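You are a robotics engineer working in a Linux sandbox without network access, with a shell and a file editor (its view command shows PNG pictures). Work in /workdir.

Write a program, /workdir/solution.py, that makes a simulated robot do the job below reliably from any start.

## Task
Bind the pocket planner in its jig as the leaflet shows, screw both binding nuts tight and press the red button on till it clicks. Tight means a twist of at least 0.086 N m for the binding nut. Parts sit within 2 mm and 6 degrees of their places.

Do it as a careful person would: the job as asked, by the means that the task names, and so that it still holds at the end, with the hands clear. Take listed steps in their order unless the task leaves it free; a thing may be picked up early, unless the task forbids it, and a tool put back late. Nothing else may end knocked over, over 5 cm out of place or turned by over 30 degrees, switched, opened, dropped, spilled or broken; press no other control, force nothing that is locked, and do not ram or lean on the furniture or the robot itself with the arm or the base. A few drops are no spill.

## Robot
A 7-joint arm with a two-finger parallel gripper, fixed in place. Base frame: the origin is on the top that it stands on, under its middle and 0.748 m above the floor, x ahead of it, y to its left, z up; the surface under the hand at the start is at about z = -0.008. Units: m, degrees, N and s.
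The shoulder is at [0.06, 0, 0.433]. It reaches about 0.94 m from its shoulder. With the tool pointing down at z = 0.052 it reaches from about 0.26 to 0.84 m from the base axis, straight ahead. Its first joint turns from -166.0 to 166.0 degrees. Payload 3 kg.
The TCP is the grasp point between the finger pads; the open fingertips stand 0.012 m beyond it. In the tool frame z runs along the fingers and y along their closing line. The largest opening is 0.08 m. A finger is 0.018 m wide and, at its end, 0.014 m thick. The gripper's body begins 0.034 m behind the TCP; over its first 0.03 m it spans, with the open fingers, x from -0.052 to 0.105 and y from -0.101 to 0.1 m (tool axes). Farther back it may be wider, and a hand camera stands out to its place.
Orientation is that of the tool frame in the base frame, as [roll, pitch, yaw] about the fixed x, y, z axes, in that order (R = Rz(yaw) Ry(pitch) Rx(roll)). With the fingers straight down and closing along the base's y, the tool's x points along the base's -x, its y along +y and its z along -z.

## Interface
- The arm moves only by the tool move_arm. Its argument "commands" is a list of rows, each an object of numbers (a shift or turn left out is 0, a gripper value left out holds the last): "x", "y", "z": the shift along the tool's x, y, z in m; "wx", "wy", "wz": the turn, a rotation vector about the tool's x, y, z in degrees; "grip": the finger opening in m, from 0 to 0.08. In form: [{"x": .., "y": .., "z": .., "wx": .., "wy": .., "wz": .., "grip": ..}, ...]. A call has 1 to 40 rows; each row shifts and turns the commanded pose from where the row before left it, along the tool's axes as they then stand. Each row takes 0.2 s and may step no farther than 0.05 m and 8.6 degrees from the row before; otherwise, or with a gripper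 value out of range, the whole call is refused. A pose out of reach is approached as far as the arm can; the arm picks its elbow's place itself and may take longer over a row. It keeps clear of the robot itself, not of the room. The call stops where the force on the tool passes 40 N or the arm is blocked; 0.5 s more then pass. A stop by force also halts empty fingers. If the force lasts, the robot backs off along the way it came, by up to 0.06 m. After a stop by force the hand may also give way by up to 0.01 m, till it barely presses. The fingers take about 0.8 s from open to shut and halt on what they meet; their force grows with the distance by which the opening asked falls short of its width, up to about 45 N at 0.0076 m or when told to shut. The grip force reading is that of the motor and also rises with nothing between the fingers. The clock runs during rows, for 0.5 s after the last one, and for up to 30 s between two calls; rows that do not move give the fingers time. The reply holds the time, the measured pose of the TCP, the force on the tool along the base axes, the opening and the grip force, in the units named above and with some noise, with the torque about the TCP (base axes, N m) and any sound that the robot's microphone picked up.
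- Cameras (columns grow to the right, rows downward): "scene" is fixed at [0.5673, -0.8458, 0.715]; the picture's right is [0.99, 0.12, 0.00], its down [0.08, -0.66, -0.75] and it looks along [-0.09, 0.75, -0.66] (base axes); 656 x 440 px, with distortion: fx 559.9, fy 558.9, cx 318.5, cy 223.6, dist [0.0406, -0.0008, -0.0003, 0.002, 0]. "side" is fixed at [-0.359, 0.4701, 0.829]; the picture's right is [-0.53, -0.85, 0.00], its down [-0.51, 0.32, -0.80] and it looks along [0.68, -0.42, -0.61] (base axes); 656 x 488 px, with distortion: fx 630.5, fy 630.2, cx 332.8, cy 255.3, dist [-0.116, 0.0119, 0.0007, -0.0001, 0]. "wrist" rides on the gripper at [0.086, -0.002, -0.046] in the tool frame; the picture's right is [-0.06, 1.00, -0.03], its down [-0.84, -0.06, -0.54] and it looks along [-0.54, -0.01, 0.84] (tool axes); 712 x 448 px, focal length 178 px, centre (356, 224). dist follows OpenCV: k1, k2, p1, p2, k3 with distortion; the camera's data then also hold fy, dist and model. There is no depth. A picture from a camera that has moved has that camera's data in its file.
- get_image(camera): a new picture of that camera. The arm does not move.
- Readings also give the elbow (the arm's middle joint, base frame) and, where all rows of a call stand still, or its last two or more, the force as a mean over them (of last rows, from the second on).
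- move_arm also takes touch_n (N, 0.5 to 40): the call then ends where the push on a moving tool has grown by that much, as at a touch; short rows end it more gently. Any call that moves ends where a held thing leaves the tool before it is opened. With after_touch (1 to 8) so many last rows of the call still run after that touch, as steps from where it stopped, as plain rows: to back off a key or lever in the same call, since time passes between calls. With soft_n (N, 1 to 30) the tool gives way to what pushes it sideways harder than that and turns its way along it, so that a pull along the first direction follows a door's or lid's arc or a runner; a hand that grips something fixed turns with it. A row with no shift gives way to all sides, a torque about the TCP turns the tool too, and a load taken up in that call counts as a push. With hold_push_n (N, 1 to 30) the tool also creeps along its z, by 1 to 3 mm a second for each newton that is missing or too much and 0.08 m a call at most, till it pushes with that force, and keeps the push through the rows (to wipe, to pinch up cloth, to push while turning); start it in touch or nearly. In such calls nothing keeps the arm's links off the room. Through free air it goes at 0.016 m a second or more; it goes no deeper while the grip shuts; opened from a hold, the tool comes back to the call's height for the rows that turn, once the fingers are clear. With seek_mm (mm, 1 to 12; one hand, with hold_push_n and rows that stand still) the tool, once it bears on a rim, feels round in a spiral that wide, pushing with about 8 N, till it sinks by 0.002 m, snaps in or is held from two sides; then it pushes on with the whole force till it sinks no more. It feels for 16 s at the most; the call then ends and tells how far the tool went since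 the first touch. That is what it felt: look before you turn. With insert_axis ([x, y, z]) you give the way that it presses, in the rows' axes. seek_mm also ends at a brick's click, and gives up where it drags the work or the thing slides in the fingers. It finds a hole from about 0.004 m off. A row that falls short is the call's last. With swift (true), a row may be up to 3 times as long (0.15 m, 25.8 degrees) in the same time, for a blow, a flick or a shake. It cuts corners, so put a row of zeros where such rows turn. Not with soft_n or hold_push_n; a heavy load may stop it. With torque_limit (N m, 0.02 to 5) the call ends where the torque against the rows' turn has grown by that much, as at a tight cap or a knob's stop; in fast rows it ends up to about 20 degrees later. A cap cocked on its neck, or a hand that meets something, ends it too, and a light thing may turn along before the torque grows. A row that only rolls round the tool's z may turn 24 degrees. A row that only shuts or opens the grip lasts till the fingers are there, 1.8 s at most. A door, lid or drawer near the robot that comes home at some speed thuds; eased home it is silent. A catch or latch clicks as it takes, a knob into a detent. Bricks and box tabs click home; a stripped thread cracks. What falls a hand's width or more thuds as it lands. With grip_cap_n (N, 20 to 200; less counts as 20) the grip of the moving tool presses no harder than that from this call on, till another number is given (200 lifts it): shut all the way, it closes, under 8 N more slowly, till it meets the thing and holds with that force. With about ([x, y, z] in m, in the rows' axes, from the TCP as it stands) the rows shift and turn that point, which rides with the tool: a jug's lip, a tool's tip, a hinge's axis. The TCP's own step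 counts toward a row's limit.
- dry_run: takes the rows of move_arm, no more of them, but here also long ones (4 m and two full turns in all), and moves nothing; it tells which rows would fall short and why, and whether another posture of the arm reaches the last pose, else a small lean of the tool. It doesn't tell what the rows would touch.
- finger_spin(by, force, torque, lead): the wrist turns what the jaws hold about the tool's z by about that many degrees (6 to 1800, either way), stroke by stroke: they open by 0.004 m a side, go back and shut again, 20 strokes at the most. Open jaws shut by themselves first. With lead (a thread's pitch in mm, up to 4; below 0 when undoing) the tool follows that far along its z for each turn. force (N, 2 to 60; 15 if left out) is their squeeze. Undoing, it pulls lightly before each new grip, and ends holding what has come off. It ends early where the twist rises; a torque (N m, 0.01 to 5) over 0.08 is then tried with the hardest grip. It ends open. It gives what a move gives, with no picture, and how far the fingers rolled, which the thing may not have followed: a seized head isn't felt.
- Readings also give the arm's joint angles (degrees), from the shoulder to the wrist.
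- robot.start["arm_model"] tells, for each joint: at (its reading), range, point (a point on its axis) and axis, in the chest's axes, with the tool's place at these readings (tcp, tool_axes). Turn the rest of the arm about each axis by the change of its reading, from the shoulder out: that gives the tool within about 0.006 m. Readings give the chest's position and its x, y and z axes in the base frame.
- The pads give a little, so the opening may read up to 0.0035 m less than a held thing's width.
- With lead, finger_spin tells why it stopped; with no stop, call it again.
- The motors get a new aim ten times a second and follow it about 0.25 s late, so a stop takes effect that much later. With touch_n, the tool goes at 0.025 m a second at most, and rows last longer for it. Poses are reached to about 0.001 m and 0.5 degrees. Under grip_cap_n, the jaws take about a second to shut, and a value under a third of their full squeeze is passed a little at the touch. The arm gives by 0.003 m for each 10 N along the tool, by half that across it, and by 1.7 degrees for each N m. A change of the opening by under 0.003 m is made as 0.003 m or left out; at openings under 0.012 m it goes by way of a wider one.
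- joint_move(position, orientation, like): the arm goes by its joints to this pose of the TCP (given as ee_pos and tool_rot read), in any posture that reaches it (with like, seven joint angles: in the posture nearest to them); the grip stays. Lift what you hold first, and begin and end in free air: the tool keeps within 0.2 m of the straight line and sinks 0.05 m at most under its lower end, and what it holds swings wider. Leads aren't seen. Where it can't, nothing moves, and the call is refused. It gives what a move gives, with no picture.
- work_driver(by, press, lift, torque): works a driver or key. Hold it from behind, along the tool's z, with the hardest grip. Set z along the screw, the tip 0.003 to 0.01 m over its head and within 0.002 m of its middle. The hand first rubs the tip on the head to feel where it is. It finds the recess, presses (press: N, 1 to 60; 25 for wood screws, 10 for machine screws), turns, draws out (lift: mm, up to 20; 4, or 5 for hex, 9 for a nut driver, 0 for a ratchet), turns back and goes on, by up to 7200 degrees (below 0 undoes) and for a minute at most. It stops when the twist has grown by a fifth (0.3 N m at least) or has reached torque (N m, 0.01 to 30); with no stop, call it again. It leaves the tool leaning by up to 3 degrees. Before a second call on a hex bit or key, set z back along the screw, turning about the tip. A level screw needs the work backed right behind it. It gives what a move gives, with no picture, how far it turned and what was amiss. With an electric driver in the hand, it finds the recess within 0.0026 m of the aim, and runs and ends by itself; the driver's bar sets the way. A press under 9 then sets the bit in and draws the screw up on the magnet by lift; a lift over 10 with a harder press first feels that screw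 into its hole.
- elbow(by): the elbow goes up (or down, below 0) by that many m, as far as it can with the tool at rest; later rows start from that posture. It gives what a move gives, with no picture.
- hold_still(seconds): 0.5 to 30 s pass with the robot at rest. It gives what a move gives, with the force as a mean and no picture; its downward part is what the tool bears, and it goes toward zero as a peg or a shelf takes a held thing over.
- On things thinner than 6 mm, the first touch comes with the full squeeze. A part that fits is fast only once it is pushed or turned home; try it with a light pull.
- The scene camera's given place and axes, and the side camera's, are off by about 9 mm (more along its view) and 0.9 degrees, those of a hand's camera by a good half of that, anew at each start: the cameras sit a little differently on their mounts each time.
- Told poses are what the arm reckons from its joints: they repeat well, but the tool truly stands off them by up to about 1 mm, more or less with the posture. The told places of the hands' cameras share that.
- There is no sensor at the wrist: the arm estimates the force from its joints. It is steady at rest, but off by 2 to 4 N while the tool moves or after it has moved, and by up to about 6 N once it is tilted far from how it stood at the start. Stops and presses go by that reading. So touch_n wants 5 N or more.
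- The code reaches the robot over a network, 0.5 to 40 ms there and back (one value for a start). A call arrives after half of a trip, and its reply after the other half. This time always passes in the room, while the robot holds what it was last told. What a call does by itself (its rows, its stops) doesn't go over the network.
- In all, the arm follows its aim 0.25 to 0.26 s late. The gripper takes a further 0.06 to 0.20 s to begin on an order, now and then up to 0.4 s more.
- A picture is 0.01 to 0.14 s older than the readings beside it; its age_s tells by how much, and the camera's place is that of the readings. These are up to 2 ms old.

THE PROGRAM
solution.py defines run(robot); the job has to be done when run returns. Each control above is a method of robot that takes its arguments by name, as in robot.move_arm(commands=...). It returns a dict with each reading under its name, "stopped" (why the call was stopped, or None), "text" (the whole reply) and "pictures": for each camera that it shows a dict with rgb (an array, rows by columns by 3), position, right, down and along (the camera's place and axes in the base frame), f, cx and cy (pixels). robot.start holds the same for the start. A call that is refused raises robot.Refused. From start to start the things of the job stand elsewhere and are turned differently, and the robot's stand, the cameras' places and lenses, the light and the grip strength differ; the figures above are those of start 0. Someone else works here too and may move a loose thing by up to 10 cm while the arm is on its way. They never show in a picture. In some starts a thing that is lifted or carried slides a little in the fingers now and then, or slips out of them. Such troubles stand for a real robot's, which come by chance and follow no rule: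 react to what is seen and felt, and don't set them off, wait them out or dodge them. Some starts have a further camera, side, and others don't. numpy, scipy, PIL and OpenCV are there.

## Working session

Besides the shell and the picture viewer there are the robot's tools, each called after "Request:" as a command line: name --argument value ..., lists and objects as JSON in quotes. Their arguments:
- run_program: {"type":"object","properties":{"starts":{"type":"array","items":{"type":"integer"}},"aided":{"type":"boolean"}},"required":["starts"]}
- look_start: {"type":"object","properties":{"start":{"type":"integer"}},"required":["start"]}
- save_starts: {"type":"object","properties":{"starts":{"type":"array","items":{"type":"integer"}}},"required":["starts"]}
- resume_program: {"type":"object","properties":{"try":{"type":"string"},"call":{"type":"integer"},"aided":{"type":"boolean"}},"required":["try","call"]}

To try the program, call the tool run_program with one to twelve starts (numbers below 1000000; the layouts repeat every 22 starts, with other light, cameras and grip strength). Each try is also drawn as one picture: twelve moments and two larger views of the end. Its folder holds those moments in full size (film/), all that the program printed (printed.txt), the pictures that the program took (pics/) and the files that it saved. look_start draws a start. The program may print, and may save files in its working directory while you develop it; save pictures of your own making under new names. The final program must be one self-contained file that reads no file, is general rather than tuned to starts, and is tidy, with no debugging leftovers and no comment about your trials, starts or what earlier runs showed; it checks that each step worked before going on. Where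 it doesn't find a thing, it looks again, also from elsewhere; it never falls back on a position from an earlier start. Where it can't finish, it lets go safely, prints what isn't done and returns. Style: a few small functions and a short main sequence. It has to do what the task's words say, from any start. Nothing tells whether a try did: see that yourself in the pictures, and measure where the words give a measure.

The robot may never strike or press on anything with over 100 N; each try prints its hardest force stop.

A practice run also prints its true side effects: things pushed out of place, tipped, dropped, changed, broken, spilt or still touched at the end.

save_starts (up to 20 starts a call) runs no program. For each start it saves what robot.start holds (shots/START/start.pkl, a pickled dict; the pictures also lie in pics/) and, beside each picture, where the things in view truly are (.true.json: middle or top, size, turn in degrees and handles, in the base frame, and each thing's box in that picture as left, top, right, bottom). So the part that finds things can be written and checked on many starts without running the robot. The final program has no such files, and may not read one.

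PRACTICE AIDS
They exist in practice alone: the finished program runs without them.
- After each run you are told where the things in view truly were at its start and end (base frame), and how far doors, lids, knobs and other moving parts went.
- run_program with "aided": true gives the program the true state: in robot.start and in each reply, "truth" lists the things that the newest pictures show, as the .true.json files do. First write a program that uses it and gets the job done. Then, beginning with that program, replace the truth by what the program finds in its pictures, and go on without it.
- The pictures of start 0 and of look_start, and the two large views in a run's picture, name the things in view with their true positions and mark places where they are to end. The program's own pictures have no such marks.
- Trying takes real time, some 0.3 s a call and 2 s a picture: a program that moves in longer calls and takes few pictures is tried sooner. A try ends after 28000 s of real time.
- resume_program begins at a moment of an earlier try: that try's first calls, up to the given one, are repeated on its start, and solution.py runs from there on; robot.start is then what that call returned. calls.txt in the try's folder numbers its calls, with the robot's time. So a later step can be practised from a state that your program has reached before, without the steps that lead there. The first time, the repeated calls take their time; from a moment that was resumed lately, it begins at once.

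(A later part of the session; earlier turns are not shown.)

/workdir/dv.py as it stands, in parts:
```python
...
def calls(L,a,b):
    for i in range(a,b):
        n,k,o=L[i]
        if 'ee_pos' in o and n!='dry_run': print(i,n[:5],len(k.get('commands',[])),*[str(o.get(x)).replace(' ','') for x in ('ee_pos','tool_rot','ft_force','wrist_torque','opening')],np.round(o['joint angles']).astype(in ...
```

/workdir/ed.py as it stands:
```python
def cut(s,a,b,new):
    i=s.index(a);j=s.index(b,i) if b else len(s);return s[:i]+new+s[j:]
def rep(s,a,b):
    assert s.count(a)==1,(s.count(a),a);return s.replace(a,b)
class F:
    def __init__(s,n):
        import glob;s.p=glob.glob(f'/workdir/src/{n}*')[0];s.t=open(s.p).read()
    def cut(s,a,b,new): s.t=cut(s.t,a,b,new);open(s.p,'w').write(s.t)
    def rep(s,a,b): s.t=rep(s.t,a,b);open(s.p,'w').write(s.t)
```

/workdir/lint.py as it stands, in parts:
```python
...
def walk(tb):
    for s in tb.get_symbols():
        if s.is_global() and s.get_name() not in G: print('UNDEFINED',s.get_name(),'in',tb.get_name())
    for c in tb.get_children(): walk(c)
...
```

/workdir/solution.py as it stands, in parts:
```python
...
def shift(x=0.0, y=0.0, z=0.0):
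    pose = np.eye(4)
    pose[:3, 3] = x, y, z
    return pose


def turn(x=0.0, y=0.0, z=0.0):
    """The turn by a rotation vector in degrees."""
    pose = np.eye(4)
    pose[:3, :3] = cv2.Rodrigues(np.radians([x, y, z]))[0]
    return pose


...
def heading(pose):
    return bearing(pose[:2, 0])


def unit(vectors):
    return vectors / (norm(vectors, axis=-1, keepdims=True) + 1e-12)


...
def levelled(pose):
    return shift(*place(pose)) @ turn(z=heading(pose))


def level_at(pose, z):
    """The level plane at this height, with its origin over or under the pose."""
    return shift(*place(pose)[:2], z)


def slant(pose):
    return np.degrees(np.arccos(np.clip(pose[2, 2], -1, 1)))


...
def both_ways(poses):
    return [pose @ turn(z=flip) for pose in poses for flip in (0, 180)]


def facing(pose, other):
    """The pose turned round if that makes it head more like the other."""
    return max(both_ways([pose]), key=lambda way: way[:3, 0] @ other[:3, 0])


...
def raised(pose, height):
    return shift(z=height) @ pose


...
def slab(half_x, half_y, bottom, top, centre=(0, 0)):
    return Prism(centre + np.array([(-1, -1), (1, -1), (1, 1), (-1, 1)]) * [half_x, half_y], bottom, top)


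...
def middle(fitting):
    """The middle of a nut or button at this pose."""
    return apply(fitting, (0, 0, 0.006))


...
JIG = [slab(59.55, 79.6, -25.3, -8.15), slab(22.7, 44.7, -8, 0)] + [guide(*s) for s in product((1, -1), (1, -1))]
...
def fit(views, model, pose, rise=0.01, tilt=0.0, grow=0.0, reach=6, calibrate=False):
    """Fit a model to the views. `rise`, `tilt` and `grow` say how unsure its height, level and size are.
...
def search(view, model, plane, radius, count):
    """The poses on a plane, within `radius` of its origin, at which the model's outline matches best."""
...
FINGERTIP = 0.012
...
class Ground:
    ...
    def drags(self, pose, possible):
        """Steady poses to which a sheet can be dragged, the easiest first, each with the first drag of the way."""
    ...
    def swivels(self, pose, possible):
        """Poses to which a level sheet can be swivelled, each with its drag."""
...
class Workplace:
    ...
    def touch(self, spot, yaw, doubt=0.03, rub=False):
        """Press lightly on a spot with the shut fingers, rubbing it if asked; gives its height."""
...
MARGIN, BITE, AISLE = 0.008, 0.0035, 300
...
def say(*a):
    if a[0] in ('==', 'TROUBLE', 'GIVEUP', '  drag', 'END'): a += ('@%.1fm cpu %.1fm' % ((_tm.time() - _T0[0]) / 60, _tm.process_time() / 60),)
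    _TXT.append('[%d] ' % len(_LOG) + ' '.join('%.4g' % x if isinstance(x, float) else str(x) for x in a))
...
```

View /workdir/runs/049_start200/film.png

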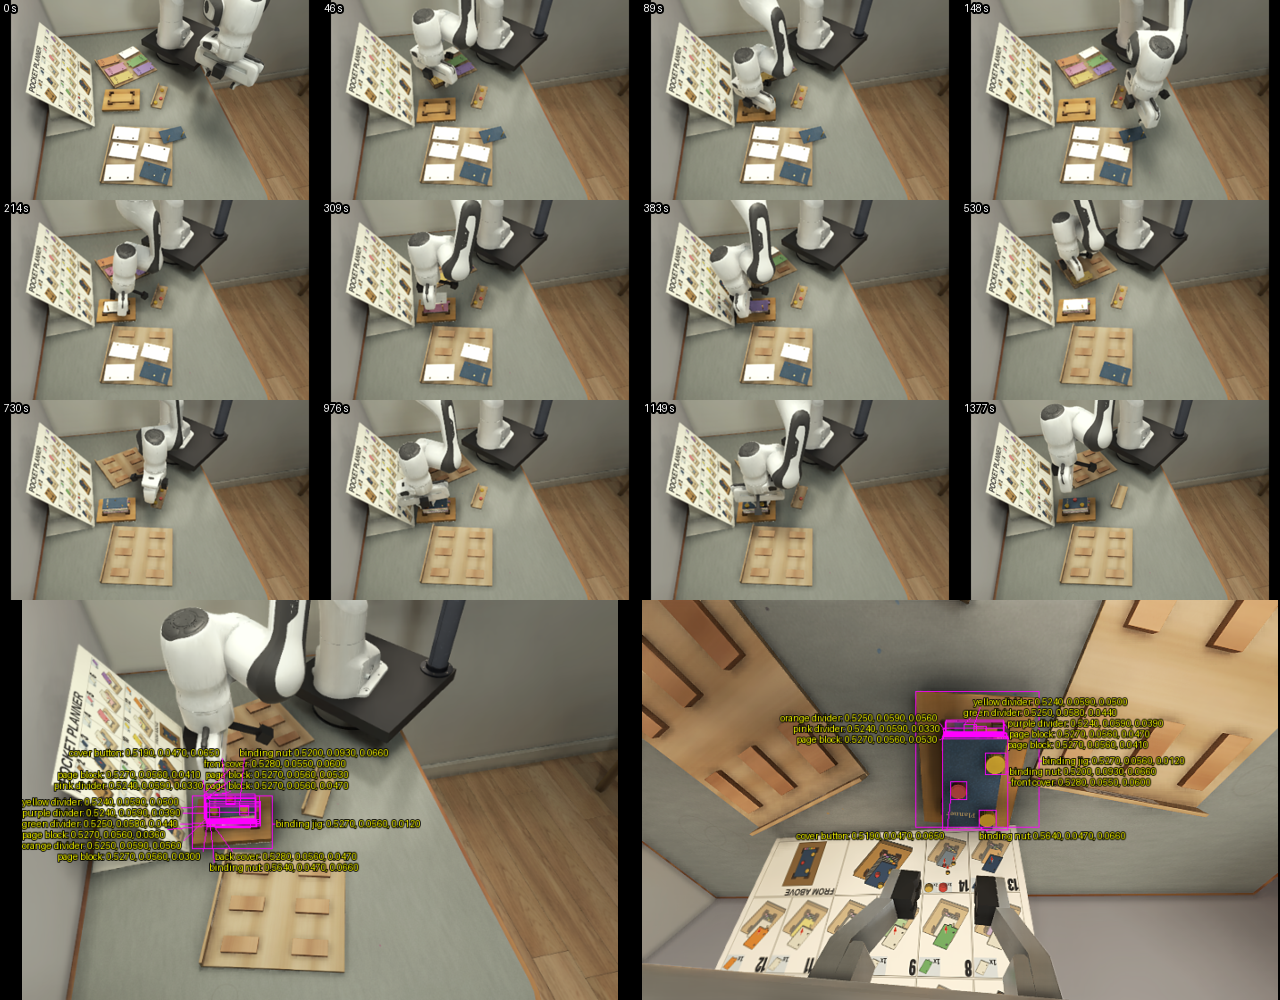

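```bash
cd /workdir && cat src/45_ground.py; cat lint.py; cat build.sh; grep -n "say(" src/*.py | grep -vE '^[^:]+:[0-9]+: +say\(' 
```

```text
# ---------------------------------------------------------------- room on the desk

# A sheet is dragged by pressing on a spot and pulling (both in its own millimetres), or swivelled by an angle.
Drag = namedtuple("Drag", "press pull spin", defaults=[0])
PRESSES = list(product((0, -19, 19), (0, -38, 38)))
CELL, CELLS, TIP_RADIUS, DRAG_LAG, SWIVEL_OPENING = 5, 35, 9, 2, 0.07
SLOPES = np.tan(np.radians(np.arange(-45, 46, 3)))
TILTS = np.array(list(product(SLOPES, repeat=2)))


class Ground:
    """The heights of some things on the desk, each a model and its pose."""

    def __init__(self, desk, things, mm):
        self.mm, self.grid = mm, np.full((3000, 3000), desk, np.float32)
        tops = [apply(pose, at_height(prism.outline, prism.top) * mm) for model, pose in things for prism in model]
        for top in sorted(tops, key=lambda top: top[:, 2].mean()):
            cv2.fillPoly(self.grid, [np.column_stack(self.cells(top)[::-1])], top[:, 2].mean())

    def cells(self, points):
        return tuple(np.round(1000 * points[..., axis] + 1500).astype(np.int32) % len(self.grid) for axis in (0, 1))

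    def gaps(self, pose, points):
        """How far some points of a posed thing are above the ground."""
        points = apply(pose, points)
        return points[..., 2] - self.grid[self.cells(points)]

    def lows(self, pose):
        """How low a sheet's middle can lie with each of the TILTS, over each cell of a grid round its pose."""
        x, y = CELL * (np.indices((2 * CELLS + 1,) * 2) - CELLS)
        lows = -self.gaps(levelled(pose), np.dstack([x, y, 0 * x]) * self.mm) / self.mm
        tilt = inv(levelled(pose)) @ pose
        under = (abs(x) < 28 * tilt[0, 0]) & (abs(y) < 50 * tilt[1, 1])
        lows[under] = np.minimum(lows, -(x * tilt[0, 2] + y * tilt[1, 2]) / tilt[2, 2])[under]
        lows = np.pad(lows[1:-1, 1:-1], 1, constant_values=999).astype(np.float32)
        for half, axis in (49.7, -1), (27.75, -2):
            lows = np.array([np.max([np.roll(lows, -k, axis) - float(slope) * k * CELL for k in range(-n, n + 1)], 0)
                             for slope, n in zip(SLOPES, (half / np.hypot(1, SLOPES) / CELL).astype(int))])
        return lows.reshape(-1, *x.shape)

    def drags(self, pose, possible):
        """Steady poses to which a sheet can be dragged, the easiest first, each with the first drag of the way."""
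        lows = self.lows(pose)
        efforts, rests = dict(drag_efforts(lows)), np.degrees(np.arctan(TILTS[lows.argmin(0)]))
        queue, reached = [(0, CELLS, CELLS, ())], np.full(lows.shape[1:], np.inf)
        while queue:
            effort, i, j, first = heappop(queue)
            if effort > reached[i, j]:
                continue
            if first and norm(rests[i, j]) < 20 and abs(rests[i - 1:i + 2, j - 1:j + 2] - rests[i, j]).max() < 4:
                spot = np.array([CELL * (i - CELLS), CELL * (j - CELLS), lows[:, i, j].min()]) * self.mm
                yield levelled(pose) @ shift(*spot) @ turn(rests[i, j, 1], -rests[i, j, 0]), first
            for (press, (di, dj)), costs in efforts.items():
                total = effort + 6
                for n in range(1, 9):
                    total += costs[i + (n - 1) * di, j + (n - 1) * dj]
                    drag = first or Drag(press, (n * di * CELL, n * dj * CELL))
                    if total == np.inf:
                        break
                    if n > 1 and total < reached[i + n * di, j + n * dj] and (first or possible(drag)):
                        reached[i + n * di, j + n * dj] = total
                        heappush(queue, (total, i + n * di, j + n * dj, drag))

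    def swivels(self, pose, possible):
        """Poses to which a level sheet can be swivelled, each with its drag."""
        rim = at_height(list(product(range(-27, 28, 6), range(-49, 50, 7))), 0) * self.mm
        for spin in (20, -20, 35, -35, 50, -50) if slant(pose) < 3 else ():
            gap = min(self.gaps(spun(pose, part * spin), rim).min() for part in (0.25, 0.5, 0.75, 1))
            if gap > -0.003 and possible(Drag((0, 0), (0, 0), spin)):
                yield spun(pose, 0.8 * spin), Drag((0, 0), (0, 0), spin)


def drag_efforts(lows):
    """For each press and direction, the effort of a step from each cell; endless where the sheet would catch or rear up."""
    (i, j), sines = np.indices(lows.shape[1:]), TILTS / np.hypot(1, TILTS)
    for press in PRESSES:
        pressed = lows + (sines @ press + TIP_RADIUS * norm(sines, axis=1))[:, None, None]
        tilt, height = pressed.argmin(0), pressed.min(0)
        steep = norm(TILTS[tilt], axis=2)
        for way in set(product((-1, 0, 1), repeat=2)) - {(0, 0)}:
            ahead = (i + way[0]) % len(i), (j + way[1]) % len(j)
            uphill = np.maximum(TILTS[tilt] @ way, 0)
            catches = lows[(tilt, *ahead)] - lows[tilt, i, j] > CELL * uphill + 2
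            catches |= (steep[ahead] > 0.6) & (uphill > 0.2)
            risk = 6 * cv2.blur(catches.astype(float), (3, 3)) + 3 * steep + 40 * uphill + norm(press) / 150
            yield (press, way), np.where(catches, np.inf, norm(way) + risk + np.maximum(height - height[ahead] - 3, 0))


def in_vain(drag, start, pose):
    """Whether a drag has left a sheet near its start and far short of its aim."""
    moved = inv(levelled(start)) @ pose
    done, aim = np.r_[1000 * place(moved)[:2], heading(moved)], np.r_[drag.pull, drag.spin]
    return norm(done) < 30 and abs(slant(start) - slant(pose)) < 8 and done @ aim < 0.55 * aim @ aim


"""names that are used but never defined, and definitions never used"""
import ast,builtins,sys,re
src=open(sys.argv[1] if len(sys.argv)>1 else 'solution.py').read();t=ast.parse(src)
import symtable
top=symtable.symtable(src,'s','exec');G={s.get_name() for s in top.get_symbols() if s.is_assigned() or s.is_imported() or s.is_namespace()}|set(dir(builtins))
def walk(tb):
    for s in tb.get_symbols():
        if s.is_global() and s.get_name() not in G: print('UNDEFINED',s.get_name(),'in',tb.get_name())
    for c in tb.get_children(): walk(c)
walk(top)
defs={n.name for n in ast.walk(t) if isinstance(n,ast.FunctionDef)}|{n.attr for n in ast.walk(t) if isinstance(n,ast.Attribute) and isinstance(n.ctx,ast.Store)}
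for n in ast.walk(t):
    if isinstance(n,ast.Attribute) and ast.unparse(n.value) in('self','work','arm','self.work','self.arm') and n.attr not in defs: print('NO ATTR',ast.unparse(n),n.lineno)
for d in sorted(defs|(G-set(dir(builtins)))):
    if len(re.findall(r'\b'+d+r'\b',src))==1 and not d.startswith('_'): print('unused',d)

import ast,re
_src=open('solution.py').read();_t=ast.parse(_src);_C={}
for c in _t.body:
    if isinstance(c,ast.ClassDef):
        a={f.name for f in c.body if isinstance(f,ast.FunctionDef)}|{n.attr for n in ast.walk(c) if isinstance(n,ast.Attribute) and isinstance(n.ctx,ast.Store) and ast.unparse(n.value)=='self'}
        for b in c.bases: a|=_C.get(b.id,set())
        _C[c.name]=a
for c in _t.body:
    for n in ast.walk(c):
        if isinstance(n,ast.Attribute):
            o=ast.unparse(n.value).split('.')[-1];k={'self':getattr(c,'name',''),'work':'Workplace','arm':'Arm','view':'View','ground':'Ground'}.get(o)
            if k in _C and n.attr not in _C[k]: print('no attr',k,n.attr,n.lineno)
cat src/*.py logwrap.py > solution.py && python -c "import solution"
```

```bash
cd /workdir && export PYTHONPATH=$PYTHONPATH:.:tmp && cat > final.sh <<'E'
cat src/*.py | grep -vE '^ +say\(' > solution.py && python3 -c "import solution"
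E
python3 - <<'E'
from ed import F
F('60').rep('''            except Trouble as trouble:
                say('TROUBLE', trouble)''','''            except (Trouble, self.arm.robot.Refused) as trouble:
                say('TROUBLE', trouble)''')
E
sh final.sh; python3 lint.py; wc solution.py; grep -c 'say(\|err(' solution.py; python3 - <<'E'
import ast
src=open('/workdir/solution.py').read();t=ast.parse(src)
L=[]
for f in ast.walk(t):
    if isinstance(f,ast.FunctionDef):
        st={n.id for n in ast.walk(f) if isinstance(n,ast.Name) and isinstance(n.ctx,ast.Store)}|{a.arg for a in f.args.args}
        ld={n.id for n in ast.walk(f) if isinstance(n,ast.Name) and isinstance(n.ctx,ast.Load)}
        if st-ld-{'_','self'}: print(f.name,st-ld)
        L.append((f.end_lineno-f.lineno+1,f.name))
print(len(L),sorted(L)[::-1][:10])
print([sum(len(l)>n for l in src.split('\n')) for n in (110,120,125,130)])
E
awk 'length>120{print NR": "$0}' solution.py
```

```text
unused run
no attr Handler see_held 1267
 1817 11208 92805 solution.py
0
192 [(26, 'fit'), (26, 'fetch'), (22, 'survey'), (22, 'search'), (22, 'prism_edges'), (22, 'drags'), (21, 'check'), (19, 'slide_tray'), (19, 'see_fittings'), (19, 'mount')]
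[106, 23, 10, 4]
256:     rows = [np.c_[top, along, sharp][wide | (wall == 0) & (faces[side] | (eye[2] > prism.top))], np.c_[bottom, along, sharp][wide],
566:     """Whether the hand is off the robot's stand, with the arm neither overstretched nor so folded that its wrist flips."""
589:     boxes += [(-0.009, 0.009, opening / 2, opening / 2 + 0.0165 - 0.27 * z, z) for z in FINGERTIP - 0.008 * np.arange(5)]
693:         """The height at which the tool meets something, or None. It feels twice, since joint friction can feign a touch."""
815:     """For each press and direction, the effort of a step from each cell; endless where the sheet would catch or rear up."""
954:                 self.jig = levelled(fit(views, JIG, self.jig, rise=0, tilt=0.1, grow=0.05, reach=reach, calibrate=True).pose)
1012:         sheets = [([slab(27.75, 49.7, 0, 7)], pose) for colour, pose in self.loose if colour in TINTS and self.on_riser(pose)]
1013:         fittings = [([rod((0, 0), 8.5, -6, 6)], shift(*middle(pose))) for colour, pose in self.loose if colour not in TINTS]
1029:         small = [facing(guess, plane) for size in sizes for guess in search(views[-2], SMALL_TRAY, plane @ size, 0.25, 3)]
1049:         hands = [hand_at(spot + [0, 0, FINGERTIP], heading(pose) + yaw) for spot in apply(pose, np.multiply(spots, self.mm))]
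1051:             beside = all((abs(apply(sheet @ hand, fingers(opening)[:, :6])[..., :2]) > (0.03, 0.052)).any(2).all() for sheet in sheets)
1061:         arm, pose, goal = self.arm, levelled(self.trays[index][1]), self.homes[index] @ shift(*np.multiply(way, self.mm))
1159:         hands = [hand_at(spot, heading(face) + yaw, lean) @ shift(0.009 * np.sign(lean), 0, -FINGERTIP) for lean, yaw in stances]
1320:         others = [other for colour, other in work.loose if other is not expected and colour != "cover" and work.on_riser(other)]
1328:             edges = search(view, [slab(1.5, 49.7, 0, 0)], level_at(expected, self.work.desk + height * self.work.mm), 0.14, 30)
1360:             others = [pose @ turn(y=180)] if slant(pose) > 72 else [raised(levelled(pose), z) for z in (0, -0.006, 0.006)]
1435:         return abs(on_tray) > 105 and 55 < abs(on_jig) < AISLE - abs(on_tray) and work.slide_tray(index, (-np.sign(on_tray) * way, 0))
1443:             return (all(norm(unit(np.r_[drag.pull, drag.spin]) - unit(np.r_[other.pull, other.spin])) > 0.1 for other in vain)
1448:             for goal, drag in chain(work.ground.swivels(pose, possible), islice(work.ground.drags(pose, possible), 400)):
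1574: SEARCH_SPOTS = [(0, -0.16), (-0.15, -0.12), (0.15, -0.12), (-0.15, 0), (0.15, 0), (0, 0), (0, -0.28), (-0.3, -0.1), (0.3, -0.1)]
1628:         for lean, offset, skew, flip in sorted(ways, key=lambda way: (abs(way[1]) > 0.005, lying * min(way[2] % 90, -way[2] % 90))):
1653:             tried = any(apart(hand, other) < 0.003 and norm(rotvec(inv(hand) @ other)) % 155 < 25 for other in self.blocked)
1662:         """Feel for what the fitting lies on and pinch it just above that; gives its pose in the tool's frame, or None."""
```

```bash
cd /workdir && export PYTHONPATH=$PYTHONPATH:.:tmp && cp solution.py tmp/before.py && cat > tmp/e.py <<'E'
from ed import F
def br(f,a,b,n): f.rep(a+' '+b,a+'\n'+' '*n+b)
f=F('30')
f.rep('''(eye[2] > prism.top))], np.c_[bottom, along, sharp][wide],
''','''(eye[2] > prism.top))],
            np.c_[bottom, along, sharp][wide],
''')
f=F('40')
f.rep("Whether the hand is off the robot's stand, with the arm neither overstretched nor so folded that its wrist flips.","Whether the hand is off the robot's stand, and the arm neither overstretched nor folded too tightly.")
f.rep("The height at which the tool meets something, or None. It feels twice, since joint friction can feign a touch.","The height at which the tool meets something, or None. It feels twice, as friction can feign a touch.")
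f.rep('''    boxes += [(-0.009, 0.009, opening / 2, opening / 2 + 0.0165 - 0.27 * z, z) for''','''    boxes += [(-0.009, 0.009, opening / 2, opening / 2 + 0.0165 - 0.27 * z, z)
              for''')
F('45').rep("For each press and direction, the effort of a step from each cell; endless where the sheet would catch or rear up.","For each press and direction, the effort of a step from each cell; endless where the sheet would catch.")
f=F('50')
f.rep('''                self.jig = levelled(fit(views, JIG, self.jig, rise=0, tilt=0.1, grow=0.05, reach=reach, calibrate=True).pose)
''','''                found = fit(views, JIG, self.jig, rise=0, tilt=0.1, grow=0.05, reach=reach, calibrate=True)
                self.jig = levelled(found.pose)
''')
br(f,'sheets = [([slab(27.75, 49.7, 0, 7)], pose)','for',18)
br(f,'shift(*middle(pose)))','for',20)
br(f,'small = [facing(guess, plane)','for',17)
br(f,'heading(pose) + yaw)','for spot',17)
br(f,'.any(2).all()','for sheet',25)
f.rep('''        arm, pose, goal = self.arm, levelled(self.trays[index][1]), self.homes[index] @ shift(*np.multiply(way, self.mm))
''','''        arm, pose = self.arm, levelled(self.trays[index][1])
        goal = self.homes[index] @ shift(*np.multiply(way, self.mm))
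''')
br(f,'0, -FINGERTIP)','for lean',17)
f=F('60')
br(f,'others = [other for colour, other in work.loose','if',18)
f.rep('''            edges = search(view, [slab(1.5, 49.7, 0, 0)], level_at(expected, self.work.desk + height * self.work.mm), 0.14, 30)
''','''            plane = level_at(expected, self.work.desk + height * self.work.mm)
            edges = search(view, [slab(1.5, 49.7, 0, 0)], plane, 0.14, 30)
''')
f.rep('''            others = [pose @ turn(y=180)] if slant(pose) > 72 else [raised(levelled(pose), z) for z in (0, -0.006, 0.006)]
            guesses = both_ways([pose, *others])
''','''            level = [raised(levelled(pose), z) for z in (0, -0.006, 0.006)]
            guesses = both_ways([pose, pose @ turn(y=180)] if slant(pose) > 72 else [pose, *level])
''')
f.rep('''        return abs(on_tray) > 105 and 55 < abs(on_jig) < AISLE - abs(on_tray) and work''','''        between = abs(on_tray) > 105 and 55 < abs(on_jig) < AISLE - abs(on_tray)
        return between and work''')
f.rep('''            return (all(norm(unit(np.r_[drag.pull, drag.spin]) - unit(np.r_[other.pull, other.spin])) > 0.1 for other in vain)
''','''            way = unit(np.r_[drag.pull, drag.spin])
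            return (all(norm(way - unit(np.r_[other.pull, other.spin])) > 0.1 for other in vain)
''')
f.rep('''            for goal, drag in chain(work.ground.swivels(pose, possible), islice(work.ground.drags(pose, possible), 400)):
''','''            ways = chain(work.ground.swivels(pose, possible), islice(work.ground.drags(pose, possible), 400))
            for goal, drag in ways:
''')
f=F('70')
br(f,'(0.15, 0), (0, 0),','(0, -0.28)',16)
f.rep('''        for lean, offset, skew, flip in sorted(ways, key=lambda way: (abs(way[1]) > 0.005, lying * min(way[2] % 90, -way[2] % 90))):
''','''        ways = sorted(ways, key=lambda way: (abs(way[1]) > 0.005, lying * min(way[2] % 90, -way[2] % 90)))
        for lean, offset, skew, flip in ways:
''')
br(f,'% 155 < 25','for other',24)
f.rep("Feel for what the fitting lies on and pinch it just above that; gives its pose in the tool's frame, or None.","Feel for what the fitting lies on and pinch it just above that; gives how it is held, or None.")
E
python3 tmp/e.py && sh final.sh && python3 lint.py; awk 'length>120' solution.py; diff tmp/before.py solution.py | grep -c '^>' ; md5sum solution.py; cp solution.py old/final_050.py; cp -r src old/src_050
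cat > verify.py <<'E'
"""calls.txt digest for tidy runs"""
import sys,glob
for r in sorted(glob.glob(f'runs/{sys.argv[1]}*')):
    t=open(r+'/calls.txt').read().split('\n');print(r,len(t),sum('finger_spin' in l for l in t),open(r+'/printed.txt').read().strip().split('\n')[-1])
E
tail -5 runs/049_start194/calls.txt
```

```text
unused run
no attr Handler see_held 1277
42
75d74a270b59c35a04f1846eaf7ecb2b  solution.py
603 1199.0 s move_arm
604 1200.1 s move_arm
605 1201.8 s move_arm
606 1202.8 s move_arm
607 1203.9 s move_arm
```

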